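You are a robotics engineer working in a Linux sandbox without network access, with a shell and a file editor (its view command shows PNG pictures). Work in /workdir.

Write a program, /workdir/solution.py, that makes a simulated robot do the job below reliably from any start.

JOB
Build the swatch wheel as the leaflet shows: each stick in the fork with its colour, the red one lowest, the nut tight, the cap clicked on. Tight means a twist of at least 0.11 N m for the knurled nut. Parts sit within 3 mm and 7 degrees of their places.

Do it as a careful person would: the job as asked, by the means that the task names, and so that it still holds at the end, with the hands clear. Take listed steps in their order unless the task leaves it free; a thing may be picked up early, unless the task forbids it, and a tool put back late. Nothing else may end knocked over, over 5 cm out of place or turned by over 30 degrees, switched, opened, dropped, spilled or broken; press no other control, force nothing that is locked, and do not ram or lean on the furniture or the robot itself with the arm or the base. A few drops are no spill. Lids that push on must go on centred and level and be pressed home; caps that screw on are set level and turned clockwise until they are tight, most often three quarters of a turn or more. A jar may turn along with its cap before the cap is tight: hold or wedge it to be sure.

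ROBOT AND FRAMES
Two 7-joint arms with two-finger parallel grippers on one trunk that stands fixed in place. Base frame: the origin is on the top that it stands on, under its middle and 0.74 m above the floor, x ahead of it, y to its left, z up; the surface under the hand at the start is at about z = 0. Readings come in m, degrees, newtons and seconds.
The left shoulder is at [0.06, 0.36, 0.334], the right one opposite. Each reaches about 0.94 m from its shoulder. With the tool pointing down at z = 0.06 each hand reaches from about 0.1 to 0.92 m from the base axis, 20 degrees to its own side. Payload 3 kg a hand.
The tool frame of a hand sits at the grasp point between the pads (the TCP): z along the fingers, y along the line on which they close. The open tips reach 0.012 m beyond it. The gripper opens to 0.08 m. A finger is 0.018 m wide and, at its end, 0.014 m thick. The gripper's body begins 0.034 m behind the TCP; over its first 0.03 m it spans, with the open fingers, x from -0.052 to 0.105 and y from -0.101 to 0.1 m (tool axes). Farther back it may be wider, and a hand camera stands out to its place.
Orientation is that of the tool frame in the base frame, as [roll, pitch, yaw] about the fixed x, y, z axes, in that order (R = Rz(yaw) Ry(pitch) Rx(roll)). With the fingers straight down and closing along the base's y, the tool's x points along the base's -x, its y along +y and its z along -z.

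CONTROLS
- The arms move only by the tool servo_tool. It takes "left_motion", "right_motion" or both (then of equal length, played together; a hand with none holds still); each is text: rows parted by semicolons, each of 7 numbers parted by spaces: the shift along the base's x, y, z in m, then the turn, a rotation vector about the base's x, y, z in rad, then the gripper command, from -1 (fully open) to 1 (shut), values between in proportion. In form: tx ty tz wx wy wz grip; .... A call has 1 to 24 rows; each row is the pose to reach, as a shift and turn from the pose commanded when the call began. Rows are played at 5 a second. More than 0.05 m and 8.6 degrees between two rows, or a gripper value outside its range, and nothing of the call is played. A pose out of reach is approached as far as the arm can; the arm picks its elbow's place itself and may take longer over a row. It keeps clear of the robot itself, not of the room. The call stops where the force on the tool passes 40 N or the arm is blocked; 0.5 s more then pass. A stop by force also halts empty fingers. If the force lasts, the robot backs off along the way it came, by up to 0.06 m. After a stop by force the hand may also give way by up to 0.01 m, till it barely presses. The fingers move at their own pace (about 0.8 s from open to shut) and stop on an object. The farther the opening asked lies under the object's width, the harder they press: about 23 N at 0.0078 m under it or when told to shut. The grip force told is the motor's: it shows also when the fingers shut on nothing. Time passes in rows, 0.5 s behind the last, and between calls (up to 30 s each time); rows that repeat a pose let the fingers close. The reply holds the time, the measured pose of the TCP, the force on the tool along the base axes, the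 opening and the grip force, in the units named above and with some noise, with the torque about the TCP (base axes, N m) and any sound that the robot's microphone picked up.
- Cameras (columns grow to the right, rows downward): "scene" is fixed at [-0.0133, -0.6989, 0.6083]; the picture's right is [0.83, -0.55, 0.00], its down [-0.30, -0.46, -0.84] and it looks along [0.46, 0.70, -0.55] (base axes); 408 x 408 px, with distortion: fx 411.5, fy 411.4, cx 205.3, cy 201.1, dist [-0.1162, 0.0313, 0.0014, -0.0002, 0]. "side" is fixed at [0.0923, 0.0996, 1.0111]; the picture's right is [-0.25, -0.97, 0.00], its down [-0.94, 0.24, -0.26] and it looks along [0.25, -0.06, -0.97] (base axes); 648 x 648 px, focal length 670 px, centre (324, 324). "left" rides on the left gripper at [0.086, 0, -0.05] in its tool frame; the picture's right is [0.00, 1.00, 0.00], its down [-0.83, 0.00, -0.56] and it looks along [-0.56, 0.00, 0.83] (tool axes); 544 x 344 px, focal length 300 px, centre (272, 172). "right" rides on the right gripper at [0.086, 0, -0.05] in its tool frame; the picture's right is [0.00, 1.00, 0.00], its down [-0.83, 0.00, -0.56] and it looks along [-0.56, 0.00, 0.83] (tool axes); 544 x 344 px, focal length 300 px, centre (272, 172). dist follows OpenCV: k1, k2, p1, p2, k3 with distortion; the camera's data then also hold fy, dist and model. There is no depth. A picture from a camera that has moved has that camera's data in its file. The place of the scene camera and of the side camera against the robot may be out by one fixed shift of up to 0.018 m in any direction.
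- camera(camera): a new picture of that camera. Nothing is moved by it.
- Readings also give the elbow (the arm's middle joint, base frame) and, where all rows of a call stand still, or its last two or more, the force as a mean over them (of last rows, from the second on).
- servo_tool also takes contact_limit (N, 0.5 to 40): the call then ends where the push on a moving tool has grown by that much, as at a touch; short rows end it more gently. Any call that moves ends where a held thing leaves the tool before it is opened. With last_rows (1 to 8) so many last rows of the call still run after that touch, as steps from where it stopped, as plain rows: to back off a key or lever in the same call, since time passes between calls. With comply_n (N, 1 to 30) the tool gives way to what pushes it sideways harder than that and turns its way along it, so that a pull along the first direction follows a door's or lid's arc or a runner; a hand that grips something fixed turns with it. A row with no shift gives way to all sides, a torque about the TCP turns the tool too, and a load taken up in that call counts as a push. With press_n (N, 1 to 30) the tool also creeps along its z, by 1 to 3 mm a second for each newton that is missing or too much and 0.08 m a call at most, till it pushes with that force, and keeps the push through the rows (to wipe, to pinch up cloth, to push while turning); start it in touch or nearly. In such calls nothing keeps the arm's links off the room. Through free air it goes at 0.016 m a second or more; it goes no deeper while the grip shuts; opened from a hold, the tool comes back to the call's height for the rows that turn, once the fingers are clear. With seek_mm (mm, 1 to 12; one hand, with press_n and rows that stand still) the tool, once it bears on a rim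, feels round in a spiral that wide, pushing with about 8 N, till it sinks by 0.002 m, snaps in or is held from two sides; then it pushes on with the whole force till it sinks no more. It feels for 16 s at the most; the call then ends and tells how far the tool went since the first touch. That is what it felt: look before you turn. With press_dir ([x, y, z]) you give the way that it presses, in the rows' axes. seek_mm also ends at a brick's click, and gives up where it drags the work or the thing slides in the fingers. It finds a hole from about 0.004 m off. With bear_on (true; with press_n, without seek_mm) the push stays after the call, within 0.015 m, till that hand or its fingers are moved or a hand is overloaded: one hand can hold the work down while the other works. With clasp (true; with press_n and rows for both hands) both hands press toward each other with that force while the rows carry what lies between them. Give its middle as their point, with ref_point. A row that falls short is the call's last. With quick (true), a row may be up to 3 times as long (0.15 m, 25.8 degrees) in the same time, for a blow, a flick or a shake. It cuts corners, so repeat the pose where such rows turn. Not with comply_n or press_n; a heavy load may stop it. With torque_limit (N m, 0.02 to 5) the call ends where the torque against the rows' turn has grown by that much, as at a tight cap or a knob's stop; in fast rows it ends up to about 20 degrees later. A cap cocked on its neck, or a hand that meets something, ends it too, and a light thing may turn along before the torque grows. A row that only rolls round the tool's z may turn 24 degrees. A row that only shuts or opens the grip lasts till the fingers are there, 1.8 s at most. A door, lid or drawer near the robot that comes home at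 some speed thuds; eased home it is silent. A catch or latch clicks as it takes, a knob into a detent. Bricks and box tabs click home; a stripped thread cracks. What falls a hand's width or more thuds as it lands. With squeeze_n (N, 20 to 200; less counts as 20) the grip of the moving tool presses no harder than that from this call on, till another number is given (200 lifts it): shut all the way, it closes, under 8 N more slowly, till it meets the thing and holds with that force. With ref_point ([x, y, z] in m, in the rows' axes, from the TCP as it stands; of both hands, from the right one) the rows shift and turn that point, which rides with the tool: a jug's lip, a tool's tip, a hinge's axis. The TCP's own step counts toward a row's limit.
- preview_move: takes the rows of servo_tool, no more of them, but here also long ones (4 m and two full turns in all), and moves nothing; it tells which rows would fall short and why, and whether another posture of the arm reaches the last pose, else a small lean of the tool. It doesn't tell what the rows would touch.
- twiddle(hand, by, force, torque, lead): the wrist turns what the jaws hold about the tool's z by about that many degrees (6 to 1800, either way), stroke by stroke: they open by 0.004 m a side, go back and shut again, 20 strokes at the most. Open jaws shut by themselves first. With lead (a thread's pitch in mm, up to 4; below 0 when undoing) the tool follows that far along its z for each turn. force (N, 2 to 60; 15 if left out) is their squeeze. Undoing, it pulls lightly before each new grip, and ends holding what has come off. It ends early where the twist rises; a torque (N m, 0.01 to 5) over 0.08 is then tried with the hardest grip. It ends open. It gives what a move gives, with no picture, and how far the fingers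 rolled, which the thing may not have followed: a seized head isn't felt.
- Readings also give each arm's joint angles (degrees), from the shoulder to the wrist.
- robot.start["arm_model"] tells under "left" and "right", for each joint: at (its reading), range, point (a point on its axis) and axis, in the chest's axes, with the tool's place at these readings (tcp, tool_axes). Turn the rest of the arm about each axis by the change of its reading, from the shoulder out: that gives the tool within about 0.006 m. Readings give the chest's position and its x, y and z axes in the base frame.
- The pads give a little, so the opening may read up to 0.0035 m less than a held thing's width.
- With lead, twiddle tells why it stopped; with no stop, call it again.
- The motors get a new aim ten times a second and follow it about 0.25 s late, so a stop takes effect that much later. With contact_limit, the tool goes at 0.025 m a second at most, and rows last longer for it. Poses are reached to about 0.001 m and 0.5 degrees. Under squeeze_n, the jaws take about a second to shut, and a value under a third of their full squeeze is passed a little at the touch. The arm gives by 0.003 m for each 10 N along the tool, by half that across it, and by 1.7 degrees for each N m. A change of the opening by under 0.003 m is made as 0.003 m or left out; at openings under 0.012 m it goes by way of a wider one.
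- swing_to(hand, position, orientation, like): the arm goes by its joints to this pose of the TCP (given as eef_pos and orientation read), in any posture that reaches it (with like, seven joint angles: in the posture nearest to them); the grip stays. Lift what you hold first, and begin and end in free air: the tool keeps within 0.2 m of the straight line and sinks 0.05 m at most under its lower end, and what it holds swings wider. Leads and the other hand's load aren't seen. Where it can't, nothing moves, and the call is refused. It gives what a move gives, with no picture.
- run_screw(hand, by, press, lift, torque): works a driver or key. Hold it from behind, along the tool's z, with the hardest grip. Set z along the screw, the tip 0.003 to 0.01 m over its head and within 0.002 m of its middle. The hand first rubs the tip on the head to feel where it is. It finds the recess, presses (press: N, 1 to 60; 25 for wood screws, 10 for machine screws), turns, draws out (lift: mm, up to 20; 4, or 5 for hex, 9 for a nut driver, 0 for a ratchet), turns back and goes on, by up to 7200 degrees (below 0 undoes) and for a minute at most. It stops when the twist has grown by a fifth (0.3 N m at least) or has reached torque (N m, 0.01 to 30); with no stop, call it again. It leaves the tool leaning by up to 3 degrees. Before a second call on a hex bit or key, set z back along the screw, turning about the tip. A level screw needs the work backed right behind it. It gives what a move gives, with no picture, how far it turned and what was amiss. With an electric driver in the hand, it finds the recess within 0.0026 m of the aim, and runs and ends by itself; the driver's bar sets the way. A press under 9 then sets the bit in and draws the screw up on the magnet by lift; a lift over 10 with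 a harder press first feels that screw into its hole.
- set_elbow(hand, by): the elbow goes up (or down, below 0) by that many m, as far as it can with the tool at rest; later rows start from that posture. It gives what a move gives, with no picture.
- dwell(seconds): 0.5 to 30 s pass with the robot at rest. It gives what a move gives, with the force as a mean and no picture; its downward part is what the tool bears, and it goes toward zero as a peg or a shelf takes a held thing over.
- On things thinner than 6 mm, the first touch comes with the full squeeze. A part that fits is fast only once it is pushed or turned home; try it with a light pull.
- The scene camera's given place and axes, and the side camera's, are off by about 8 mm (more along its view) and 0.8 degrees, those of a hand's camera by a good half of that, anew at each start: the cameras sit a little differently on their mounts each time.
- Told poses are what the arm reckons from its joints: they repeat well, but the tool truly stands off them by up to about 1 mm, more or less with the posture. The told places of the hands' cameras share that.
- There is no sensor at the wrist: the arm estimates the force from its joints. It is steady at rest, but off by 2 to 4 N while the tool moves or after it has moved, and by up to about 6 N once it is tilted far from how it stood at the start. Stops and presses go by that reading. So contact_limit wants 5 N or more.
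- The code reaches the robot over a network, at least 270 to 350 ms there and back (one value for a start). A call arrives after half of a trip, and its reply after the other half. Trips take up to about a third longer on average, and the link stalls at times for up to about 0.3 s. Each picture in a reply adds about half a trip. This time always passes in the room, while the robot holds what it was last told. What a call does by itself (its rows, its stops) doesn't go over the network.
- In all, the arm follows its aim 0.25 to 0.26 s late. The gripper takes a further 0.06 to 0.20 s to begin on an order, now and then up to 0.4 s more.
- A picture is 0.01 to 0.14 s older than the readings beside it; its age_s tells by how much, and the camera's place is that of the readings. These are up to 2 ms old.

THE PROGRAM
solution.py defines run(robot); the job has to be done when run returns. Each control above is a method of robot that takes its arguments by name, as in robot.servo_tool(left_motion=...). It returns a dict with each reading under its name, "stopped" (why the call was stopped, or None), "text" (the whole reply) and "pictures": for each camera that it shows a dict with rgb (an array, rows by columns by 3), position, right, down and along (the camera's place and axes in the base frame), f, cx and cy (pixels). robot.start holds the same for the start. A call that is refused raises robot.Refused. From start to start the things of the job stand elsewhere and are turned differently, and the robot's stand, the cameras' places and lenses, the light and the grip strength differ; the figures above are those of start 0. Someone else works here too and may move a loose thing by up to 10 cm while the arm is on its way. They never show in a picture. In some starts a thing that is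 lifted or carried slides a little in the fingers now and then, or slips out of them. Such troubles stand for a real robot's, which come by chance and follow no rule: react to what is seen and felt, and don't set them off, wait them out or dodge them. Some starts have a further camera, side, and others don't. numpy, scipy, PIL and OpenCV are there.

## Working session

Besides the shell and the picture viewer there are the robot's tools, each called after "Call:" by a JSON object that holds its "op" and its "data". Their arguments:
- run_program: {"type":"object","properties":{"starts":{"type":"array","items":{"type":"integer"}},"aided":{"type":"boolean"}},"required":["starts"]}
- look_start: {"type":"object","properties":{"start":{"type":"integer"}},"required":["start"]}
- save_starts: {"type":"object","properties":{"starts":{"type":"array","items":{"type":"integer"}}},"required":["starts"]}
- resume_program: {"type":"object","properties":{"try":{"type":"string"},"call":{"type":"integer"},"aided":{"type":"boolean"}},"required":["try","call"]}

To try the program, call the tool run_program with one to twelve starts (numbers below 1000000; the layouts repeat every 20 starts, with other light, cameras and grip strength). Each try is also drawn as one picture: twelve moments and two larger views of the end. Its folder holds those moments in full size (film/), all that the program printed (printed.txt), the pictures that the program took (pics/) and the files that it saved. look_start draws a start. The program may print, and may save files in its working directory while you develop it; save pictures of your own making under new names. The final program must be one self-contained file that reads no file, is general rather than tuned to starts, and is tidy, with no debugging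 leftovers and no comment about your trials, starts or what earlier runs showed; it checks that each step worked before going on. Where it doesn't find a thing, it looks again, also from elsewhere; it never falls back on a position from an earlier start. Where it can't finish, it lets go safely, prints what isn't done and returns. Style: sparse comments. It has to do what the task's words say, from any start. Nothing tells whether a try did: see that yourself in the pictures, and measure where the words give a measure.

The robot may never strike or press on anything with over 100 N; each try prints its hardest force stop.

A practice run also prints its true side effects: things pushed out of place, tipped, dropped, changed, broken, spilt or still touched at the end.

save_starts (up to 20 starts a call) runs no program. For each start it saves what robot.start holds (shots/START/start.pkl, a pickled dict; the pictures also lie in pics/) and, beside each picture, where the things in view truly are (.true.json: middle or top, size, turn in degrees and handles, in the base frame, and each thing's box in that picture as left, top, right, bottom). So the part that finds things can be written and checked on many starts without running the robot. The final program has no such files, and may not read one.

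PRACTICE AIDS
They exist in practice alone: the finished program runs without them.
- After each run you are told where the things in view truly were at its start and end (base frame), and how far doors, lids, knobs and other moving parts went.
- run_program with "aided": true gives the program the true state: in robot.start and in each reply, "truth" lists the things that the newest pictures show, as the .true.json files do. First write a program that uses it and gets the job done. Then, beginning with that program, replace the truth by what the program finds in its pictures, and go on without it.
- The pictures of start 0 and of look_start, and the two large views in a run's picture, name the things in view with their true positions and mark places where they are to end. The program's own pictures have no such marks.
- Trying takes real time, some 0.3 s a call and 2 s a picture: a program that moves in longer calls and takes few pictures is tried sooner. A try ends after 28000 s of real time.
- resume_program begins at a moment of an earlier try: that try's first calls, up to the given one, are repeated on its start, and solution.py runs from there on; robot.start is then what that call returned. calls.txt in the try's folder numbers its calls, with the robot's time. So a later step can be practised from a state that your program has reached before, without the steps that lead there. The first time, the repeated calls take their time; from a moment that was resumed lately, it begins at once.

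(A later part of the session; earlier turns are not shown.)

```bash
cd /workdir; cat src/7_plan.py
```

```text
Grasp = namedtuple('Grasp', 'cost pose lean width opening shallow')  # pose: of the tool, in the thing's footing
Plan = namedtuple('Plan', 'cost arm grasp pick goal place way', defaults=[None])  # pick, place: postures


def footing(name, T):
    """The frame in which grasps are given: a stick's own without its roll, or a level one under a part."""
    if name in COLOURS:
        return unrolled(T)
    x, y, z = middle_of(name, T)
    if is_upright(T):
        return shift(x, y, T[2, 3])
    return placed((x, y, z - RADIUS[name]), np.degrees(np.arctan2(T[1, 2], T[0, 2])))


def stick_grasp(at, lean, reverse=False, shallow=False):
    """A shallow grasp is for a stick that lies on something: the fingertips rest on that too."""
    pose = shift(at) @ turn('z', 180 * reverse) @ pointing_down(lean) @ shift(z=-0.008)
    if shallow:
        pose = shift(z=-lowest(pose, fingertips(0))) @ pose
    cost = 0.08 * abs(lean) * (1 + 3 * shallow) + 0.5 * (at != 0.04) + 0.5 * reverse + 1.5 * shallow
    return Grasp(cost, pose, lean, STICK_W if 0 < at < 0.085 else 2 * RING_R, 0.019, shallow)


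def part_grasp(width, yaw, lean=0):
    pose = turn('z', yaw) @ pointing_down(lean)
    pose = shift(z=0.002 - lowest(pose, fingertips(0))) @ pose
    return Grasp(0.04 * abs(lean), pose, lean, width, width + 0.014, False)


def side_grasp(kind, yaw, lean):
    """For a part that lies on its side. Taken askew, it turns as the fingers close."""
    c, s = abs(turn('z', yaw)[:2, 0])
    grasp = part_grasp(2 * RADIUS[kind] * c + HEIGHT[kind] * s, yaw, lean)
    return grasp._replace(cost=grasp.cost + 4 * c * s)


def drawn_back(grasp, back):
    """A leaning grasp with only the ends of the fingers on the part."""
    ahead = grasp.pose[:3, 2] * (1, 1, 0)
    return grasp._replace(cost=grasp.cost + 270 * back, pose=shift(*(-back * ahead / length(ahead))) @ grasp.pose)


def sweeping(grasp, side):
    """The grasp with the hand wide open and off to one side, so that one finger sweeps the part in."""
    way = grasp.pose[:3, 1] * side * (0.037 - grasp.width / 2)
    return grasp._replace(cost=grasp.cost + 2, pose=shift(*way) @ grasp.pose, opening=0.08)


def part_grasps(kind, upright, step, leans):
    """Grasps from all round a part: plain ones, and those for tight places."""
    grasp_at = partial(part_grasp, 2 * RADIUS[kind]) if upright else partial(side_grasp, kind)
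    plain = [grasp_at(yaw, lean) for yaw in range(0, 360, step) for lean in leans]
    slim = [g._replace(cost=g.cost + 1, pose=shift(z=0.003) @ g.pose, opening=g.width + 0.008)
            for g in plain if g.lean == 0]
    backs = (0.003, 0.006) if upright else (0.003, 0.006, 0.009)
    short = [drawn_back(g, back) for g in plain if not -20 < g.lean < 45 for back in backs]
    return plain + slim + short + [sweeping(g, side) for g in plain + short if g.lean == 50 for side in (-1, 1)]


def resting_on(frame, spot, yaw, lean):
    """The shut fingers, with their lowest edge on a spot."""
    pose = turn('z', yaw) @ pointing_down(lean)
    pose = shift(*(spot - apply(pose, (-0.009 * np.sign(lean), 0, FINGER_TIP)))) @ pose
    return Grasp(0.04 * abs(lean), inv(frame) @ pose, lean, 0.0, 0.0, False)


def grasps_from(name, thing, T, scene):
    """The grasps with the axes of T that fit among the points of the scene: (cost, pose, width, opening, shallow)."""
    skew = np.degrees(np.arccos(min(1, abs(T[:3, 1] @ thing[:3, 2]))))
    if 45 < skew < 65:
        return
    own, around = apply(inv(T) @ thing, CLOUDS[name][:, :3]), apply(inv(T), scene)
    if name in COLOURS:
        spots = [(15 * abs(at - 0.055) + 1.5 * (at > 0.08), apply(inv(T) @ thing, (at, 0, 0)),
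                  own[abs(CLOUDS[name][:, 0] - at) < 0.009]) for at in np.arange(0.014, 0.112, 0.005)]
    else:
        spots = [(100 * abs(x), np.array([x, 0, 0]), own) for x in (0, -0.004, 0.004, -0.007, 0.007)]
    for cost, spot, section in spots:
        low, high = section[:, 1].min(), section[:, 1].max()
        sides = [section[abs(section[:, 1] - y) < 0.0005] for y in (low, high)]
        width, spot = high - low, np.array([spot[0], (low + high) / 2, spot[2] - FINGER_TIP])
        near = around[hand_gaps(around - spot - (0, 0, 0.008), width + 0.01) < 0.004] - spot
        cost += 0.02 * skew + 0.5 if skew < 55 else 0.08 * (90 - skew)
        for depth, slack in itertools.product((-0.005, -0.002, 0, 0.001, 0.002, 0.0035, 0.005, 0.008), (0.01, 0.005)):
            tcp = spot + (0, 0, depth)
            bite = min(np.minimum(0.009 - abs(P[:, 0] - tcp[0]), FINGER_TIP + tcp[2] - P[:, 2]).max() for P in sides)
            sunk = 0.0001 - lowest(T @ shift(*tcp), fingertips(width + slack))
            if bite > 0.0012 and sunk < 0.0006:
                gap, beside = (hand_gaps(near - (0, 0, depth - up), width + slack, width * (name in PROFILES)).min(initial=1)
                               for up in (0.0005, 0.003))
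                if gap > -0.0002:
                    extra = 200 * (0.01 - slack) + 700 * max(0.0, 0.006 - bite) + 700 * max(0.0, 0.004 - beside)
                    yield cost + extra, shift(z=max(sunk, 0)) @ T @ shift(*tcp), width, width + slack, bite < 0.003


def stray_grasps(name, thing, scene):
    frame, middle = footing(name, thing), middle_of(name, thing)
    yaws, tilts = ((0, 180), range(-45, 46, 15)) if name in COLOURS else (range(0, 360, 10), (-20, 0, 20))
    grasps = []
    for yaw, tilt, lean in itertools.product(yaws, tilts, (0, 12, 25, 38, 50, -12, -24)):
        T = shift(*(middle - frame[:3, 3])) @ frame @ turn('z', yaw) @ turn('x', tilt) @ pointing_down(lean)
        slant = np.degrees(np.arccos(min(1, -T[2, 2])))
        grasps += [Grasp(cost + 0.03 * slant + 0.01 * abs(lean), inv(frame) @ pose, lean, *rest)
                   for cost, pose, *rest in grasps_from(name, thing, T, scene) if slant < 55]
    return grasps


class WaysOut:
    """Slides after which a thing can be lifted straight up without taking anything along."""
    START = np.array([112, 112, 2])

    def __init__(self, name, thing, scene):
        own = apply(thing, CLOUDS[name][::9, :3])
        steps = (scene[scene[:, 2] > own[:, 2].min() - 0.002, None] - own).reshape(-1, 3) * 1000 + self.START
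        counts = np.histogramdd(steps, [np.arange(n) - 0.5 for n in (226, 226, 116)])[0]
        self.overlap = gaussian_filter(counts, (1, 1, 0.6))  # of thing and scene, for each shift in mm
        bumps = np.maximum(np.diff(self.overlap, axis=2), 0)
        self.overhead = gaussian_filter(np.cumsum(bumps[..., ::-1], 2)[..., ::-1], (1.5, 1.5, 0))
        ways = [way for yaw, slope in grid(range(0, 360, 15), (0, 12, 30))
                for way in self.along((turn('z', yaw) @ turn('y', -slope))[:3, 0], (4, 8, 14, 22, 32, 45, 60, 80, 110))]
        self.ways = sorted(ways, key=lambda way: way[0])[:60]

    def along(self, direction, lengths):
        cells = tuple((np.arange(111)[:, None] * direction + self.START).round().astype(int).T)
        costs = np.cumsum(np.maximum(np.diff(self.overlap[cells], prepend=np.inf), 0)) + self.overhead[cells]
        return [(0.1 * costs[mm] + 0.02 * mm, direction * mm / 1000) for mm in lengths]

    def for_hand(self, T):
        """(cost, slide), the best first."""
        ways = sorted(self.ways + self.along(-T[:3, 2], (0, 8, 14, 22, 32, 45, 60)), key=lambda way: way[0])
        return [(cost - ways[0][0], slide) for cost, slide in ways if cost < ways[0][0] + 2]


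def way_in(T):
    back = T @ shift(z=-0.05)
    return [above(back, 0.07), back, T]


def threading_poses(base, k, held):
    """The tool's poses with stick k high over the pin, and as low as the fingers can go."""
    drop = max(0.0, -lowest(inv(held), fingertips(STICK_W))) + 0.0005
    return [base @ placed((0, 0, z), fork_yaw(k)) @ inv(held) for z in (0.115, seat(k)[2, 3] + drop)]


class Planner:
    """Chooses arms, grasps and free places."""

    def __init__(self, room):
        self.room, self.failures = room, Counter()

    def best(self, name, grasps, sequel):
        """The easiest plan; sequel(arm, grasp, held) gives the (cost, pose, posture) of its other end."""
        room, best = self.room, None
        thing = room.loose[name]
        options = [(grasp.cost + 0.1 * (arm is not room.last) + 1.5 * self.failures[name, arm.side, grasp.lean],
                    arm, grasp) for grasp in grasps for arm in room.arms]
        for cost, arm, grasp in sorted(options, key=lambda o: o[0]):
            if best and best.cost < cost + 0.15:
                break
            T = footing(name, thing) @ grasp.pose
            poses, target = (way_in(T), ANY) if name in room.astray else ([above(T), T], name)
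            pick = room.reach(arm, poses, grasp.opening, target)
            if pick and (not best or cost + pick[1] < best.cost):
                place = sequel(arm, grasp, inv(T) @ thing)
                if place and (not best or cost + max(pick[1], place[0]) < best.cost):
                    best = Plan(cost + max(pick[1], place[0]), arm, grasp, pick[0], *place[1:])
        return best

    def fitting(self, name):
        """A plan to take a thing to the pin when its turn comes, or None."""
        room, stack = self.room, self.room.stack
        room.stack = ORDER.index(name) if name in COLOURS else 0 if name == 'collar' else len(ORDER)
        try:
            return self.threading(name) if name in COLOURS else self.centring(name)
        finally:
            room.stack = stack

    def threading(self, name):
        def sequel(arm, grasp, held):
            poses = threading_poses(room.base, room.stack, held)
            found = room.reach(arm, poses, 0.016, name)
            return found and (found[1], poses[0], found[0])

        room = self.room
        way_up = apply(room.loose[name], points_of(name)) + (0, 0, 0.01)
        if room.sticks_gap(way_up, room.placed_sticks()).min() < 0.003:
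            return None
        grasps = [stick_grasp(at, lean, False, shallow) for at in (0.04, 0.03, 0.048)
                  for lean, shallow in ((0, False), (10, False), (20, False), (30, False), (36, False), (0, True))]
        return self.best(name, grasps, sequel)

    def centring(self, name):
        def sequel(arm, grasp, held):
            if (arm, grasp.lean) not in hubs:
                hubs[arm, grasp.lean] = self.over_hub(name, arm, grasp.lean)
            return hubs[arm, grasp.lean]

        hubs, leans = {}, (0, 15) if name in ('collar', 'washer') else [0]
        grasps = [part_grasp(2 * RADIUS[name], yaw, lean) for yaw in range(0, 360, 20) for lean in leans]
        return self.best(name, grasps, sequel) if is_upright(self.room.loose[name]) else None

    def over_hub(self, name, arm, lean):
        options = []
        for yaw in (0, -30, -60, -90, -120, -150, 30, 60):
            T = shift(*self.room.base[:2, 3], 0.11) @ part_grasp(0, yaw * arm.outward, lean).pose
            rolls = np.linspace(0, STROKE, 4) if name == 'nut' else [0]
            found = self.room.reach(arm, [T] + [shift(z=-0.058) @ T @ turn('z', roll) for roll in rolls], 0.04, name)
            if found:
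                options.append((found[1] + 0.002 * abs(yaw), T, found[0]))
        return min(options, key=lambda o: o[0], default=None)

    def standing(self, name, sequel=None):
        """A plan to tip a lying part up until it falls on its underside."""
        def upright(arm, grasp, held):
            return self.setting_down(name, arm, held, grasp._replace(lean=-24 if grasp.lean > 0 else 48))

        grasps = [part_grasp(2 * RADIUS[name], yaw, lean) for yaw, lean in ((0, 44), (180, -22))]
        return self.best(name, [g._replace(pose=shift(0.002) @ g.pose, cost=0) for g in grasps], sequel or upright)

    def moving(self, name):
        """A plan to put a thing where it is easier to take."""
        def sequel(arm, grasp, held):
            return self.setting_down(name, arm, held, grasp)

        leans = (0, 15, 30, 40, 50, -15, -24)
        if name in COLOURS:
            return self.best(name, [stick_grasp(*g) for g in itertools.product(
                (0.04, 0.03, 0.05, 0.06, 0.0, 0.075, 0.1), leans, (False, True), (False, True))], sequel)
        upright = is_upright(self.room.loose[name])
        return (self.best(name, part_grasps(name, upright, 10, leans), sequel) or
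                self.best(name, part_grasps(name, upright, 5, leans + (35, 45, -20, -30)), sequel))

    def around(self, name):
        scene = self.room.scene(name)[::3, :3]
        return scene[length(scene - middle_of(name, self.room.loose[name])) < 0.2]

    def freeing(self, name):
        """A plan to get a thing out from among others and lay it on the bare top."""
        def sequel(arm, grasp, held):
            T = thing @ inv(held)
            for cost, slide in ways.for_hand(T) if hand_passes(scene, way_in(T)[:2], grasp.opening) else []:
                way = [shift(*slide) @ T, shift(*slide[:2], rise) @ T]
                if (hand_passes(scene, [T] + way, grasp.width, grasp.width) and
                        self.room.reach(arm, way[::-1] + [T], grasp.width, ANY)):
                    place = self.setting_down(name, arm, held, grasp) or self.setting_down(name, arm, held, grasp, True)
                    return place and (place[0] + cost, *place[1:], way)
            return None

        thing, scene = self.room.loose[name], self.around(name)
        rise, ways = PIN_TOP + 0.015 - lowest(thing, points_of(name)), WaysOut(name, thing, scene)
        return self.best(name, sorted(stray_grasps(name, thing, scene), key=lambda g: g.cost)[:400], sequel)

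    def dragging(self, name):
        """A plan to pull a thing out of a tight place, under the fingertips."""
        def gaps(way):
            return np.array([self.free_gap(name, body + way * part).min() for part in np.linspace(0, 1, 7)])

        def sequel(arm, grasp, held):
            start = thing @ inv(held)
            for rank, way in enumerate(ways):
                poses = [shift(*(way * part)) @ start for part in np.linspace(0, 1, 4)]
                found = (hand_passes(scene, way_in(start) + poses[-1:] + way_in(poses[-1])[1::-1], 0.002) and
                         room.reach(arm, way_in(start)[:1] + poses, 0.0, ANY))
                if found:
                    return found[1] + 0.3 * rank, poses[-1], found[0]
            return None

        room, thing, scene = self.room, self.room.loose[name], self.around(name)
        body, middle = apply(thing, points_of(name)) * (1, 1, 0), middle_of(name, thing)
        ways = [way for far in (0.04, 0.085) for way in circle(far, 0, count=24)[:, :3]]
        ways = [way for way in ways if np.diff(gaps(way)).min() > -0.003]
        ways = sorted(ways, key=lambda way: 0.1 * length(way) - gaps(way)[-1])[:8]
        inward = (room.base[:3, 3] - middle) * (1, 1, 0)
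        if length(inward) < FORK_R:
            ways = [inward * (1 - 0.038 / length(inward))] * (not room.stack)
        own = apply(thing, CLOUDS[name][:, :3])
        if name in COLOURS:
            spots = apply(thing, grid((0.055, 0.03, 0.075, 0.005), [0], [0]))
        else:
            spots = middle + np.vstack([[(0, 0, 0)], circle(0.7 * RADIUS[name], 0, count=8)[:, :3]])
        spots = [(*spot[:2], own[length(own[:, :2] - spot[:2]) < 0.005, 2].max()) for spot in spots]
        grasps = [resting_on(footing(name, thing), *g) for g in itertools.product(spots, range(0, 360, 15), (0, 25, 50, 60))]
        return self.best(name, [g._replace(cost=g.cost + 0.01 * (i // 96)) for i, g in enumerate(grasps)], sequel)

    def free_gap(self, name, P):
        """The room round points on the top, within the working area."""
        room = self.room
        return np.min([room.things_gap(P, name), room.leaflet_gap(P) - 0.03, 0.35 - abs(P[:, 0] - 0.35),
                       length(P[:, :2] - room.base[:2, 3]) - TIP_END, 0.55 - abs(P[:, 1]),
                       room.robot_gap(room.last, np.c_[P, np.zeros(len(P))]) - 0.04], 0)

    def setting_down(self, name, arm, held, grasp, anywhere=False):
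        """Where this arm can lay down what it holds, so that it is easy to take again: (cost, pose, posture)."""
        room = self.room
        points = grid(np.arange(0.15, 0.6, 0.03), np.arange(-0.42, 0.43, 0.03), [0])
        gaps = self.free_gap(name, points)
        near = length(points[:, :2] - arm.shoulder[:2])
        start = room.loose[name] if name in room.loose else arm.pose
        merit = (3 * np.minimum(gaps, 0.07) - 0.3 * length(points[:, :2] - start[:2, 3]) -
                 abs(near - np.clip(near, 0.33, 0.55)) - (gaps < 0.03))
        body, on_edge = apply(held, points_of(name)), name != 'cap' and abs(held[1, 2]) > 0.7
        for i, yaw in itertools.product(np.argsort(-merit)[:40], (0, 45, -45, 90, -90, 135, -135, 180)):
            T = turn('z', yaw) @ turn('x', 25 * on_edge) @ pointing_down(grasp.lean)
            middle = apply(T, body).mean(0)
            T = shift(*(points[i, :2] - middle[:2]), 0.0006 - lowest(T, np.vstack([body, fingertips(0)]))) @ T
            if self.free_gap(name, apply(T, body) * (1, 1, 0)).min() > 0.018:
                found = room.reach(arm, [above(T), T], grasp.width + 0.014, name)
                if found and (anywhere or (found[1] < 2 and self.is_handy(name, at_rest(name, T @ held)))):
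                    return found[1], T, found[0]
        return None

    def is_handy(self, name, T):
        loose, self.room.loose = self.room.loose, {**self.room.loose, name: T}
        failures, astray, self.failures, self.room.astray = self.failures, self.room.astray, Counter(), set()
        try:
            if name in PROFILES and not is_upright(T):
                plan = self.standing(name, lambda arm, grasp, held: (0, None, None))
            else:
                plan = self.fitting(name)
            return plan is not None and plan.cost < plan.grasp.cost + 1.5
        finally:
            self.room.loose, self.failures, self.room.astray = loose, failures, astray
```

```bash
cd /workdir; cat src/8_job.py
```

```text
Step = namedtuple('Step', 'title thing action tries needed')


class Job:
    def __init__(self, robot):
        self.robot = robot
        self.room = Room([Arm(robot, 'left'), Arm(robot, 'right')])
        self.lookout, self.planner = Lookout(self.room), Planner(self.room)
        self.setbacks, self.last_grasp, self.at_pin, self.last_seen = 0, None, None, None

    # Taking and letting go

    def take(self, name, plan):
        """Tells whether the thing lay face down."""
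        def at_thing():
            return footing(name, room.loose[name]) @ grasp.pose

        room, arm, grasp = self.room, plan.arm, plan.grasp
        dbg('PLAN', name, arm.side, round(plan.cost, 2), 'lean', grasp.lean, grasp.pose[:3, 3] * 1e3, grasp.shallow, plan.pick, plan.place)
        self.last_grasp = name, arm.side, grasp.lean
        room.go(arm, above(at_thing()), plan.pick)
        arm.move(opening=grasp.opening, rest=2)
        view = arm.look()
        self.lookout.sight(view, name, 0.015)
        if name in COLOURS:
            self.lookout.check_colour(view, name)
        face_down = name in COLOURS and shows_its_back(view, room.loose[name])
        arm.go_on(above(at_thing(), 0.025))
        view = arm.look()
        self.lookout.sight(view, name, 0.006)
        face_down |= name == 'nut' and shows_its_boss(view, room.loose[name])
        arm.go_on(at_thing() @ shift(z=-0.002 * grasp.shallow), step=0.003, contact_limit=8)
        if grasp.shallow:
            arm.move(at_thing() @ shift(z=0.002), step=0.0005, contact_limit=6)
        arm.move(opening=0.0)
        on_edge = name in COLOURS and not is_flat(room.loose[name])
        if not (EMPTY if on_edge else 0.48 * grasp.width) < arm.width < grasp.width + 0.003:
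            raise Trouble('the fingers missed the %s' % title(name))
        thing = room.loose.pop(name)
        arm.holds, arm.held, arm.grasp = name, inv(arm.pose) @ thing, grasp
        arm.held[1, 3] -= apply(arm.held, (grasp.pose[0, 3], 0, 0) if name in COLOURS else (0, 0, HEIGHT[name] / 2))[1]
        straight_up = PIN_TOP + 0.008 - thing[2, 3] if apart(thing, room.base) < 0.005 else 0.02
        arm.move(shift(z=straight_up) @ arm.aim, step=0.01, rest=0)
        arm.move(above(arm.aim, 0.1 - straight_up))
        self.check_held(arm)
        return face_down

    def check_held(self, arm):
        if arm.width < EMPTY:
            raise Trouble('the %s slipped out of the fingers' % title(arm.holds))

    def check_grip(self, arm):
        """Looks at how a thing sits in the fingers, before it goes on the pin."""
        self.check_held(arm)
        if self.lookout.sight_held(arm.look()) < 0.35 and self.setbacks < 2:
            raise Trouble('the %s is not in the fingers as it was' % title(arm.holds))

    def carry(self, arm, T, joints=None):
        self.room.go(arm, T, joints)
        arm.move()
        self.check_held(arm)

    def release(self, arm, gap):
        arm.move(opening=arm.width + gap)
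        arm.holds = None

    def set_down(self, arm, T, joints):
        name = arm.holds
        self.carry(arm, above(T), joints)
        arm.go_on(above(T, 0.015))
        arm.move(T, step=0.002, contact_limit=8)
        self.check_held(arm)
        self.lookout.note(name, at_rest(name, arm.pose @ arm.held))
        self.release(arm, 0.014)
        arm.move(above(arm.aim))

    def drag(self, name, plan):
        def on_thing():
            return footing(name, room.loose[name]) @ plan.grasp.pose

        room, arm = self.room, plan.arm
        dbg('DRAG', name, arm.side, round(plan.cost, 2), plan.grasp.lean, plan.grasp.pose[:3, 3] * 1e3, (plan.goal - on_thing())[:3, 3] * 1e3)
        way = (plan.goal - on_thing())[:3, 3]
        self.last_grasp = name, arm.side, plan.grasp.lean
        room.go(arm, above(on_thing()), plan.pick)
        arm.move(opening=0.0, rest=4)
        self.lookout.sight(arm.look(), name, 0.015)
        arm.go_on(above(on_thing(), 0.025))
        arm.go_on(shift(z=0.004) @ on_thing(), step=0.003, contact_limit=8)
        arm.move(shift(z=-0.003) @ on_thing(), step=0.001, contact_limit=6)
        arm.move(shift(*way) @ arm.aim, step=0.004, press_n=6, press_dir=[0, 0, -1])
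        arm.move(above(arm.aim))
        self.lookout.search(name, middle_of(name, room.loose[name]) + way)

    def turn_over(self, giver):
        """Passes a stick or the nut to the other hand, which takes it from the far side and lays it down."""
        def facing(arm, away, lean):
            return shift(0.42, away * arm.outward, 0.46) @ turn('z', 90 * arm.outward) @ pointing_down(lean)

        taker, back = self.room.other(giver), shift(z=-0.12)
        self.carry(giver, facing(giver, 0, 60))
        giver.go_on(facing(giver, 0, 90 + giver.grasp.lean / 2))
        self.check_held(giver)
        self.lookout.sight_held(giver.look())
        if giver.holds in COLOURS:
            grasp, turned = stick_grasp(0.075, 0), giver.held @ turn('x', 180)
        else:
            grasp = part_grasp(2 * RADIUS['nut'], 90 * taker.outward)
            turned = shift(*apply(giver.held, (0, 0, HEIGHT['nut'])))
        T = giver.pose @ turned @ grasp.pose
        self.room.go(taker, facing(taker, 0.14, 60), alone=False)
        taker.go_on(T @ back, opening=grasp.width + 0.018)
        if not taker.move(T, step=0.01, contact_limit=10):
            taker.move(opening=0.0)
        if 0.48 * grasp.width < taker.width < grasp.width + 0.01:
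            taker.holds, taker.held, taker.grasp = giver.holds, inv(grasp.pose), grasp
        self.release(giver if taker.holds else taker, 0.014)
        for arm in (giver, taker):
            arm.move(arm.aim @ back)
        self.empty_hands()

    def make_ready(self, name):
        """Moves a thing, stands it up or drags it, until there is a plan to fit it. Gives that plan."""
        room = self.room
        if name not in room.loose:
            self.lookout.search(name)
        for _ in range(6):
            if name in self.lookout.doubted:
                self.lookout.examine(name)
            plan = self.planner.fitting(name)
            if plan and plan.cost < 5:
                return plan
            lies = name in PROFILES and not is_upright(room.loose[name])
            move = lies and self.planner.standing(name) or self.planner.moving(name)
            if plan and (not move or plan.cost < move.cost + 3):
                return plan
            if move:
                self.take(name, move)
                self.set_down(move.arm, move.goal, move.place)
                continue
            pull = self.planner.dragging(name)
            if not pull:
                break
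            self.drag(name, pull)
        raise Trouble('the %s cannot be reached' % title(name))

    # Onto the pin

    def fit(self, name, turns=0):
        plan = self.make_ready(name)
        arm = plan.arm
        if self.take(name, plan) and turns < 2:
            self.turn_over(arm)
            return self.fit(name, turns + 1)
        self.at_pin = name
        if name in COLOURS:
            self.thread_stick(ORDER.index(name), plan)
        else:
            self.thread_part(name, plan)
        self.release(arm, 0.006 if name in COLOURS else 0.008)
        arm.move(shift(z=0.125 - arm.aim[2, 3]) @ arm.aim)
        if not self.is_in_place(name, arm.look()):
            raise Trouble('the %s is not in its place' % title(name))

    def is_in_place(self, name, view):
        """Checks a thing that was let go at the pin, and notes how it sits there."""
        room = self.room
        if name in COLOURS:
            k = ORDER.index(name)
            room.stack += stick_in_fork(view, k, self.lookout.sight_base(view, [room.base @ seat(k)]))
            return room.stack > k
        height = self.lookout.height_on_pin(name, view)
        if height is not None and height > DOWN_LEVEL[name]:
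            room.loose[name] = room.base @ shift(z=height)
        elif height is not None:
            room.loose.pop(name, None)
            return True
        return False

    def is_seen_in_place(self, name):
        views = self.lookout.views_of(self.room.base[:3, 3] + (0, 0, 0.04), 0.2, 2, 10)
        return any(self.is_in_place(name, view) for view in views)

    def thread_stick(self, k, plan):
        def over_pin(z, ahead):
            return base @ placed((0, 0, z), fork_yaw(k)) @ shift(ahead) @ inv(arm.held)

        room, arm = self.room, plan.arm
        self.carry(arm, threading_poses(room.base, k, arm.held)[0], plan.place)
        eye = apply(inv(arm.held), arm.mount[:3, 3])
        pin_in_sight = max(0.0, 0.045 + 0.07 * eye[0] / eye[2])
        for attempt, offset in enumerate((0, 0, 0.0009, -0.0009, 0.0016, -0.0016)):
            view = arm.look()
            self.lookout.sight_held(view)
            base = self.lookout.sight_base(view, [arm.pose @ arm.held])
            hand = hand_body(threading_poses(base, k, arm.held)[1], 0.016)
            if room.clearance(arm, hand, room.other(arm).home_body, arm.holds) < -0.004:
                raise Trouble('the %s has tipped in the fingers' % title(arm.holds))
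            arm.go_on(over_pin(PIN_TOP + 0.007, pin_in_sight), rest=2)
            self.check_grip(arm)
            arm.go_on(over_pin(PIN_TOP + 0.003, offset))
            dbg('hover', (inv(base) @ arm.pose @ arm.held)[:3, 3] * 1e3)
            stopped = arm.move(over_pin(PIN_TOP - 0.013, offset), step=0.0015, contact_limit=6)
            self.check_held(arm)
            if not stopped and self.lookout.ring_is_down(arm.look(), 0.08 + 0.05 * attempt):
                arm.move(threading_poses(base, k, arm.held)[1], step=0.003, contact_limit=8)
                return
            arm.go_on(shift(z=0.115 - (arm.aim @ arm.held)[2, 3]) @ arm.aim)
        raise Trouble('the %s does not go on the pin' % title(arm.holds))

    def thread_part(self, kind, plan):
        def at(z):
            return hub @ shift(z=z) @ inv(arm.held)

        def is_on():
            self.check_held(arm)
            return (inv(hub) @ arm.pose @ arm.held)[2, 3] < PIN_TOP - 0.004

        arm = plan.arm
        arm.held = shift(*arm.held[:3, 3]) @ inv(pointing_down(plan.grasp.lean))
        self.carry(arm, plan.goal, plan.place)
        for each in self.room.arms:
            each.heard_click = False
        for attempt in range(4):
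            view = arm.look()
            base = self.lookout.sight_base(view)
            self.lookout.sight_held(view)
            hub = base @ turn('z', yaw_of(plan.goal) + 180 - yaw_of(base))
            arm.go_on(at(PIN_TOP + 0.005), rest=2)
            self.check_grip(arm)
            arm.go_on(at(PIN_TOP + 0.002))
            arm.move(at(PIN_TOP - 0.005), step=0.001, contact_limit=6)
            if attempt and not is_on():
                arm.move(press_n=5, press_dir=[0, 0, -1], seek_mm=1 + attempt, rest=4)
            dbg('entry', (inv(hub) @ arm.pose @ arm.held)[:3, 3] * 1e3)
            if is_on():
                break
            arm.go_on(at(0.11))
        else:
            raise Trouble('the %s does not go on the pin' % kind)
        for _ in range(3):
            before = arm.aim[2, 3]
            if not arm.move(at(LET_GO_LEVEL[kind]), step=0.002, contact_limit=8) or before - arm.aim[2, 3] < 0.001:
                break
        dbg('down', (inv(hub) @ arm.pose @ arm.held)[:3, 3] * 1e3)

    # Fastening

    def hand_to_hub(self, kind):
        """Brings an open hand over a part on the pin. Gives the arm, the tool's axes and the part's height."""
        for arm in (self.room.last, self.room.other(self.room.last)):
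            found = self.planner.over_hub(kind, arm, 0)
            if found:
                self.room.go(arm, *found[1:])
                arm.move(opening=2 * RADIUS[kind] + 0.008, rest=2)
                return arm, turn('z', yaw_of(arm.aim) + 180) @ pointing_down(), self.height_of(kind, arm)
        raise Trouble('the hub is out of reach')

    def height_of(self, kind, arm):
        height = self.lookout.height_on_pin(kind, arm.look())
        if height is None or height > DOWN_LEVEL[kind]:
            raise Trouble('the %s is not down on the pin' % kind)
        return height

    def tighten_nut(self):
        """Stroke by stroke, centring the hand anew each time, as the base is loose."""
        def at_nut():
            return shift(*self.room.base[:2, 3], height + FINGER_TIP + 0.002) @ axes

        arm, axes, height = self.hand_to_hub('nut')
        stops = strokes_at_home = 0
        for _ in range(45):
            arm.go_on(at_nut(), step=0.01)
            degrees = (height - HOME_LEVEL['nut']) / PITCH * 360 - 60
            stops = stops + 1 if arm.twiddle(np.clip(degrees, 50, STROKE)) else 0
            arm.go_on(at_nut(), rest=2)
            height = self.height_of('nut', arm)
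            short = height - HOME_LEVEL['nut']
            strokes_at_home += short < 0.0004
            if (stops >= 2 and short < 0.0007 * (stops - 1)) or strokes_at_home > 10:
                arm.move(shift(z=0.05) @ arm.aim)
                return
            if stops == 5:
                break
        raise Trouble('the nut does not screw down tight')

    def press_cap(self):
        """With the shut fingers, ever harder, until it clicks."""
        def clicked():
            return any(each.heard_click for each in self.room.arms)

        arm, axes, height = self.hand_to_hub('cap')
        top = shift(*self.room.base[:2, 3], height + HEIGHT['cap'] + FINGER_TIP) @ axes
        for force, step in ((24, 0.001), (37, 0.001), (40, 0.005)):
            if not clicked():
                arm.go_on(shift(z=0.004) @ top, opening=0.0, rest=4)
                arm.move(shift(z=-0.0005) @ top, contact_limit=6)
                arm.move(shift(z=-0.019) @ top, step=step, contact_limit=force)
                dbg('press', force, clicked())
        arm.go_on(shift(z=0.02) @ top, opening=0.03, rest=2)
        if self.height_of('cap', arm) > HOME_LEVEL['cap'] + 0.0007 and not clicked():
            raise Trouble('the cap has not clicked on')

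    # The whole job

    def empty_hands(self):
        for arm in self.room.arms:
            if arm.opening == 0:
                arm.move(rest=3)
            if arm.holds and arm.width > EMPTY:
                arm.rise()
                choose = partial(self.planner.setting_down, arm.holds, arm, arm.held, arm.grasp)
                place = choose() or choose(anywhere=True)
                if not place:
                    raise Trouble('there is no free place for the %s' % title(arm.holds))
                self.set_down(arm, *place[1:])
            elif arm.opening == 0:
                self.release(arm, 0.01)

    def recover(self, name):
        """Empties the hands and finds the thing again. Tells whether it has come to its place after all."""
        room = self.room
        if room.last.holds or self.setbacks == 1:
            self.last_seen = room.last.pose[:3, 3] * (1, 1, 0)
        self.planner.failures[self.last_grasp] += 1
        if 'base' in self.lookout.doubted:
            self.lookout.seek_base()
        self.empty_hands()
        if name is None:
            return False
        if name == self.at_pin and (name not in room.loose or apart(room.loose[name], room.base) < 0.005):
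            room.loose.pop(name, None)
            if self.is_seen_in_place(name):
                return True
            if name in room.loose:
                return False
        self.lookout.search(name, middle_of(name, room.loose[name]) if name in room.loose else self.last_seen)
        if name == 'nut' and room.stack and not self.is_seen_in_place('washer'):  # a falling nut can throw it off
            self.lookout.search('washer', room.base[:3, 3])
            self.fit('washer')
        return False

    def finish(self):
        self.empty_hands()
        for arm in self.room.arms:
            self.room.park(arm)

    def attempt(self, step):
        self.last_grasp = None
        for self.setbacks in range(step.tries):
            try:
                if not (self.setbacks and self.recover(step.thing)):
                    step.action()
                return True
            except (Trouble, self.robot.Refused) as trouble:
                print('Setback:', trouble)
        return False

    def steps(self):
        """Things that are hard to take are laid ready first, while there is room round the wheel."""
        yield Step('find the things', None, self.lookout.survey, 3, True)
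        for name in PARTS:
            yield Step('lay the %s ready' % title(name), name, partial(self.make_ready, name), 3, False)
        for name in PARTS:
            yield Step('fit the %s' % title(name), name, partial(self.fit, name), 7, True)
            if name == 'nut':
                yield Step('tighten the nut', None, self.tighten_nut, 3, True)
        yield Step('click the cap on', None, self.press_cap, 3, True)

    def build(self):
        steps = list(self.steps())
        while steps and (self.attempt(steps[0]) or not steps[0].needed):
            steps.pop(0)
        left = [step.title for step in steps if step.needed]
        if not self.attempt(Step('clear the hands', None, self.finish, 3, True)):
            left.append('clear the hands')
        print('Not done: %s.' % ', '.join(left) if left else 'The swatch wheel is built.')


def run(robot):
    Job(robot).build()
```

```bash
cd /workdir/dev; cat n7.py; echo ------; cat n10.py; echo ------; cat soak.py; echo -----; cat sk.sh build.sh; echo ----; cat tail.py; echo; cat dr.py
```

```text
from n5 import *
import off
def job_of(d, T, cache={}):
    if d.run not in cache: cache.clear(); cache[d.run] = pickle.load(open(run_dir(d.run) + '/log.pkl', 'rb'))
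    j = job_at(d.run, 'drop%d %s' % (d.n, d.name), cache[d.run]); r = j.room
    r.on_pin = {p: HOME_LEVEL[p] for p in PROFILES if PARTS.index(p) < PARTS.index(d.name)}
    for a in r.arms: a.holds = None
    U = plainly_resting(d.name, T); j.lookout.note(d.name, T if U is None else U, True); return j
def pol(d, P):
    x, y, z = apply(inv(d.base), P); return 'r%3.0f k%4.1f z%2.0f' % (np.hypot(x, y) * 1e3, -np.degrees(np.arctan2(y, x)) / FORK_STEP % 13, z * 1e3)
def tell(p, name, T):
    if not p: return 'NONE'
    G = footing(name, T) @ p.grasp.pose; tip = apply(inv(T) @ G, (0, 0, FINGER_TIP))
    return '%s cost %.1f/%.1f lean %3d slant %2.0f w%2.0f+%2.0f %s tip %s slide %s' % (p.arm.side[0], p.grasp.cost, p.cost, p.grasp.lean, np.degrees(np.arccos(-G[2, 2])), p.grasp.width * 1e3, (p.grasp.opening - p.grasp.width) * 1e3, 's' if p.grasp.shallow else ' ', (tip * 1e3).round().astype(int), ((p.way[0] - G)[:3, 3] * 1e3).round().astype(int))
if __name__ == '__main__':
    R = pickle.load(open('/tmp/n5.pkl', 'rb')); out = {}
    for d in drops():
        if sys.argv[1:] and d.id not in sys.argv[1:] or d.id in ('302/5', '305/4'): continue
        T = R[d.id][0]; j = job_of(d, T); T = j.room.loose[d.name]; t0 = time.process_time(); p = j.planner.freeing(d.name); q = not p and j.planner.dragging(d.name)
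        print(d.id, '%-7s' % d.name, pol(d, middle_of(d.name, T)), tell(p, d.name, T), q and 'DRAG %s %.1f lean %d %s' % (q.arm.side, q.cost, q.grasp.lean, ((q.goal - footing(d.name, T) @ q.grasp.pose)[:3, 3] * 1e3).round()) or '', '%.0fs' % (time.process_time() - t0), flush=True)
------
from n7 import *
R = pickle.load(open('/tmp/n5.pkl', 'rb'))
d=[d for d in drops() if d.id==sys.argv[1]][0]; j=job_of(d,R[d.id][0]); room=j.room; name=d.name; thing=room.loose[name]; scene=j.planner.around(name)
G=sorted(stray_grasps(name, thing, scene), key=lambda g: g.cost); W=WaysOut(name,thing,scene); rise=PIN_TOP + 0.015 - lowest(thing, points_of(name))
for g in G[:8]:
    T=footing(name,thing)@g.pose; t0=time.process_time()
    ok=[(round(c,1),(s*1e3).round()) for c,s in W.for_hand(T) if hand_passes(scene,[T,shift(*s)@T,shift(*s[:2],rise)@T],g.width,g.width)]
    print('%.1f'%g.cost,g.lean,round(g.width*1e3),(apply(inv(thing) @ T, (0, 0, FINGER_TIP)) * 1e3).round(),hand_passes(scene,way_in(T)[:2],g.opening),ok[:2],[(round(c,1)) for c,s in W.along(-T[:3,2],(0,8,14,32))],'%.1fs'%(time.process_time()-t0))
ims=[zoom(v,middle_of(name,thing),[(pts(thing,stick_outline(v.eye_in(thing))),(0,0,255))],400,.17) for v in d.V[3:]]; mont(ims,4,None,'/workdir/view/a.png')
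------

SOAK = dict(n=0, armed=False, rng=None, first=None, out=[])
FIRSTS = globals().get('FIRSTS', ['collar', 'red', 'yellow', 'teal', 'purple', 'white', 'brown', 'black', 'grey', 'washer', 'nut', 'cap'])
EXTRA_VIEWS = globals().get('EXTRA_VIEWS', True)
class Dropped(Trouble): pass
def told(name):
    for c in LOG['calls'][::-1][:40]:
        if c[0] == 'camera':
            for t in c[2].get('truth') or []:
                if name in t['name'].split(): return t
def rng_of(job):
    if SOAK['rng'] is None:
        SOAK['rng'] = np.random.default_rng(int(job.robot.start['pictures']['left']['rgb'].astype(int).sum()) + globals().get('SEED', 0))
    return SOAK['rng']
_carry = Job.carry
def carry(self, arm, T, joints=None):
    if SOAK['armed'] and sys._getframe(1).f_code.co_name.startswith('thread'):
        rng, room, name = rng_of(self), self.room, arm.holds
        qs = np.linspace(arm.joints, joints, 40)
        near = [q for q in qs if length(middle_of(name, arm.forward(q)[0] @ arm.held)[:2] - room.base[:2, 3]) < 0.145]
        for _ in range(20):
            q = near[rng.integers(len(near))]
            U = shift(*rng.uniform(-0.015, 0.015, 2), rng.uniform(0, 0.02)) @ arm.forward(q)[0] @ spin(rng.normal(0, 0.1, 3))
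            found = arm.solve(U, q)
            if found and room.clearance(arm, arm.body(found[0], arm.opening, arm.load), room.other(arm).home_body) > 0: break
        else: U, found = arm.forward(q)[0], [q]
        room.go(arm, U, found[0]); arm.move(); self.check_held(arm)
        arm.move(opening=arm.width + 0.005); arm.move(opening=0.0)
        SOAK['n'] += 1; SOAK['armed'] = False
        snap(self, 'drop%d %s' % (SOAK['n'], name))
        raise Dropped(name)
    _carry(self, arm, T, joints)
Job.carry = carry
def extra_views(self, name):
    room = self.room; arm = room.last; keep = arm.pose.copy(), arm.joints.copy(), arm.holds
    arm.holds = None; arm.move(opening=0.02); v0 = len(LOG['views'])
    list(self.lookout.views_of(room.base[:3, 3] + (0, 0, 0.02), 0.25, 4, 10)); t = told(name)
    if t and length(np.array(t['centre'][:2]) - room.base[:2, 3]) < 0.17:
        list(self.lookout.views_of(np.array(t['centre']), 0.16, 3, 10))
    LOG.setdefault('drops', []).append(dict(n=SOAK['n'], name=name, views=(v0, len(LOG['views'])), truth=told(name), base=room.base.copy(), stack=room.stack, leaflet=room.leaflet, racks=room.racks, loose=dict(room.loose)))
    room.go(arm, keep[0], keep[1]); arm.move(opening=0.0, rest=4); arm.holds = keep[2]
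def where(self, name):
    t = told(name)
    if not t: return '?'
    x, y, z = apply(inv(self.room.base), t['centre'])
    return 'r%.0f k%.1f z%.0f t%.0f' % (np.hypot(x, y) * 1e3, -np.degrees(np.arctan2(y, x)) / FORK_STEP % 13, z * 1e3, t['tilt'])
def short(t):
    t = str(t)
    for k, v in (('not where', 'moved'), ('missed', 'miss'), ('slipped', 'slip'), ('left the tool', 'left'), ('nowhere', 'unseen'), ('cannot be reached', 'unreach'), ('force on the tool', 'touch'), ('not in its place', 'notin')):
        if k in t: return v + ('(base)' if 'base' in t else '')
    return t[:50]
_plain = Job.attempt
def attempt(self, step):
    if not step.title.startswith('fit'): return _plain(self, step)
    name, room = step.thing, self.room
    if SOAK['first'] is None:
        W = pickle.load(open('/workdir/dev/world.pkl', 'rb'))
        lay = min(range(20), key=lambda i: length(np.asarray(W[i]['base'])[:2, 3] - room.base[:2, 3]) + length(np.asarray(W[i]['leaf'])[:2, 3] - room.leaflet[:2, 3]))
        SOAK['first'] = FIRSTS[lay % len(FIRSTS)]
    quota = 0 if PARTS.index(name) < PARTS.index(SOAK['first']) else globals().get('QUOTA', {}).get(name, 1 if name in ORDER[:-1] and name != SOAK['first'] else 3)
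    if SOAK['n'] >= globals().get('MOST', 7): quota = 0
    pending, line, self.setbacks = SOAK.pop('resume', False), None, 0
    if not pending: snap(self, label(step)); self.last_grasp = None
    def flush(result):
        if line is not None: _print(line[0], ' '.join(line[1:]), result)
    while self.setbacks < globals().get('TRIES', 5):
        try:
            if pending: pending = False; quota = globals().get('AGAIN', 0) + 1; raise Dropped(name)
            SOAK['armed'] = quota > 0
            if not (self.setbacks and self.recover(name)): step.action()
            flush('OK'); SOAK['armed'] = False
            return True
        except Dropped:
            flush('OK'); quota -= 1; self.setbacks = 1
            if EXTRA_VIEWS:
                try: extra_views(self, name)
                except Trouble: pass
            line = ['D%d %s' % (SOAK['n'], name)]
            if EXTRA_VIEWS: line[0] += ' ' + where(self, name)
        except (Trouble, self.robot.Refused) as t:
            dbg('>> Setback', t); self.setbacks += 1
            if line is None: _print('Setback', short(t))
            else: line.append(short(t))
    flush('FAIL')
    return False
Job.attempt = attempt
if REPLAY and REPLAY[1].startswith('drop'):
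    _label = label
    def label(step):
        return REPLAY[1] if step.title.startswith('fit') and step.thing == REPLAY[1].split()[1] else _label(step)
    SOAK.update(resume=True, first='collar', n=int(REPLAY[1].split()[0][4:]))
-----
#!/bin/bash
# sk.sh "SETTINGS" [RUN LABEL] : soak build
cd /workdir; dev/build.sh "$2" "$3"; echo -e "$1" >> solution.py; cat dev/soak.py >> solution.py; python3 -m py_compile solution.py
#!/bin/bash
# build.sh [final | RUN SNAPNAME]   (prints the try and call for resume_program)
cd /workdir
if [ "$1" = final ]; then cat src/[1-8]*.py | grep -vE '^\s*(dbg(_view)?|snap)\(' > solution.py
else cat src/[1-8]*.py $EXTRA > solution.py
  if [ -n "$1" ]; then D=$(ls -d /workdir/runs/$1* | head -1); echo "REPLAY = ('$D/log.pkl', '$2')" >> solution.py
    python3 -c "
import pickle,re
L=pickle.load(open('$D/log.pkl','rb')); n=L['snaps']['$2'][0]
print('$D'.split('/')[-1],'call',n,'refused before:',sum(isinstance(c[2],str) for c in L['calls'][:n]),'of',len(L['calls']),'calls.txt lines',len(open('$D/calls.txt').readlines()))"
  else echo "REPLAY = None" >> solution.py; fi
  cat dev/tail.py >> solution.py
fi
python3 -m py_compile solution.py && wc -l solution.py
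----


import pickle, sys, time, traceback
np.set_printoptions(precision=2, suppress=True, linewidth=200)
LOG = dict(calls=[], views=[])
import io
DBG = io.StringIO()
_print = print
def print(*a, **k):
    if not k: _print('[%d] >>' % len(LOG['calls']), *a, file=DBG)
    _print(*a, **k)
def dbg(*a):
    print('[%d]' % len(LOG['calls']), *[round(v, 4) if isinstance(v, float) else v for v in a], file=DBG)
def dbg_view(v):
    f = sys._getframe(2)
    LOG['views'].append(dict(call=len(LOG['calls']) - 1, side=v.arm.side, tool=v.tool, width=v.width, mount=v.arm.mount, gains=v.arm.gains, tag='%s:%d' % (f.f_code.co_name, f.f_lineno)))
    dbg('view', len(LOG['views']) - 1, f.f_code.co_name)
class Recorder:
    def __init__(s, robot, start):
        s.robot, s.Refused, s.start = robot, robot.Refused, start
        LOG['start'] = start
    def __getattr__(s, name):
        def call(**kw):
            try: r = getattr(s.robot, name)(**kw)
            except s.Refused as e: r = str(e)
            LOG['calls'].append((name, kw, r))
            if isinstance(r, str): raise s.Refused(r)
            return r
        return call
class _P(pickle.Pickler):
    def persistent_id(s, o):
        if isinstance(o, Recorder): return 'robot'
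        if isinstance(o, type) and o.__name__ in ('Job', 'Arm', 'Room', 'View', 'Lookout', 'Planner', 'Grasp', 'Plan'): return o.__name__
    def reducer_override(s, o):
        if type(o).__name__ in ('Job', 'Arm', 'Room', 'View', 'Lookout', 'Planner'): return object.__new__, (type(o),), o.__dict__
        return NotImplemented
def freeze(job):
    f = io.BytesIO(); _P(f).dump(job); return f.getvalue()
def thaw(data, robot):
    class U(pickle.Unpickler):
        def persistent_load(s, p): return robot if p == 'robot' else globals()[p]
    return U(io.BytesIO(data)).load()
LOG['snaps'] = {}
def snap(job, name):
    LOG['snaps'][name] = (len(LOG['calls']), len(LOG['views']), freeze(job)); dbg('==== STEP', name)
_attempt, _steps, _init = Job.attempt, Job.steps, Job.__init__
def label(step):
    w = step.title.split()
    return {'find': 'survey', 'lay': 'ready ' + w[2], 'fit': w[2], 'tighten': 'tighten', 'click': 'press', 'clear': 'end'}[w[0]]
def attempt(self, step):
    snap(self, label(step)); return _attempt(self, step)
Job.attempt = attempt
_run = run
def run(robot):
    old = pickle.load(open(REPLAY[0], 'rb')) if REPLAY else None
    rec = Recorder(robot, old['start'] if old else robot.start)
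    if old:
        n, nv, data = old['snaps'][REPLAY[1]]
        LOG['calls'], LOG['views'] = old['calls'][:n], old['views'][:nv]
        def init(self, robot):
            _init(self, robot); other = thaw(data, robot)
            for a, b in list(zip(self.room.arms, other.room.arms)) + [(getattr(self, n), getattr(other, n)) for n in ('room', 'lookout', 'planner')]:
                for k, v in a.__dict__.items(): b.__dict__.setdefault(k, v)
            self.__dict__.update(other.__dict__)
        def steps(self):
            S = list(_steps(self)); names = [label(s) for s in S]
            S = S[names.index(REPLAY[1]):]
            return [s for s in S[:globals().get('STEPS', 99)]]
        Job.__init__, Job.steps = init, steps
    try: _run(rec)
    except Exception: print(traceback.format_exc()[-600:])
    finally:
        pickle.dump(LOG, open('log.pkl', 'wb')); open('dbg.txt', 'w').write(DBG.getvalue())
        print('calls', len(LOG['calls']), 'views', len(LOG['views']), 'cpu', round(time.process_time()))
Grasp.__new__.__defaults__=(None,)

from off import *
import os
def collect(prefixes,out):
    D=[]
    for d in sorted(sum((glob.glob('/workdir/runs/%s_*'%p) for p in prefixes),[])):
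        if not os.path.exists(d+'/log.pkl'): continue
        L,V=load(d.split('/')[-1])
        for r in L.get('drops',[]):
            r=dict(r); r['id']='%s/%d'%(d[-3:],r['n']); r['run']=d.split('/')[-1]
            r['V']=[{**v.__dict__,'rgb':v.rgb.astype('uint8'),'cover':None} for v in V[r['views'][0]:r['views'][1]]]
            r['all']={t['name']:t for v in V[r['views'][0]:r['views'][1]] for t in L['calls'][v.call][2].get('truth') or []}
            r['truth']=next((t for n,t in r['all'].items() if r['name'] in n.split()),None); D.append(r)
    pickle.dump(D,open(out,'wb')); return D
def drops(*files):
    D=[]
    for f in files or sorted(glob.glob('/workdir/dev/drops*.pkl')):
        for r in pickle.load(open(f,'rb')):
            vs=[]
            for d in r['V']:
                v=object.__new__(View); v.__dict__.update(d); v.rgb=v.rgb.astype('float32'); v.cover=np.full(v.rgb.shape[:2],-1,'float32'); vs.append(v)
            r['V']=vs; D.append(types.SimpleNamespace(**r))
    return D
if __name__=='__main__': print(len(collect(sys.argv[2:],'/workdir/dev/drops%s.pkl'%sys.argv[1])))
```

```bash
cd /workdir/dev; cat ed.py; sed -i "s/turn('x', 25 \* on_edge)/turn('x', 15 * on_edge)/" ../src/7_plan.py; OMP_NUM_THREADS=1 timeout 400 python3 n7.py 306/3 305/3 303/1
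```

```text
def sub(path, a, b, n=1):
    s=open(path).read(); assert s.count(a)>=1, (path,a); open(path,'w').write(s.replace(a,b) if n==0 else s.replace(a,b,n))
def between(path, a, b, new):
    s=open(path).read(); i=s.index(a); j=s.index(b,i) if b else len(s); open(path,'w').write(s[:i]+new+s[j:])
H,W,T,S,A,K,P,J=['/workdir/src/%s.py'%n for n in ('1_head','2_view','3_things','4_strays','5_arm','6_look','7_plan','8_job')]
303/1 teal    r 43 k 6.0 z19 NONE  31s
305/3 beige   r159 k 9.9 z 1 r cost 3.2/10.2 lean   0 slant  0 w11+10 s tip [69  0 -1] slide [0 0 0]  7s
306/3 brown   r 29 k12.1 z41 NONE  195s
```

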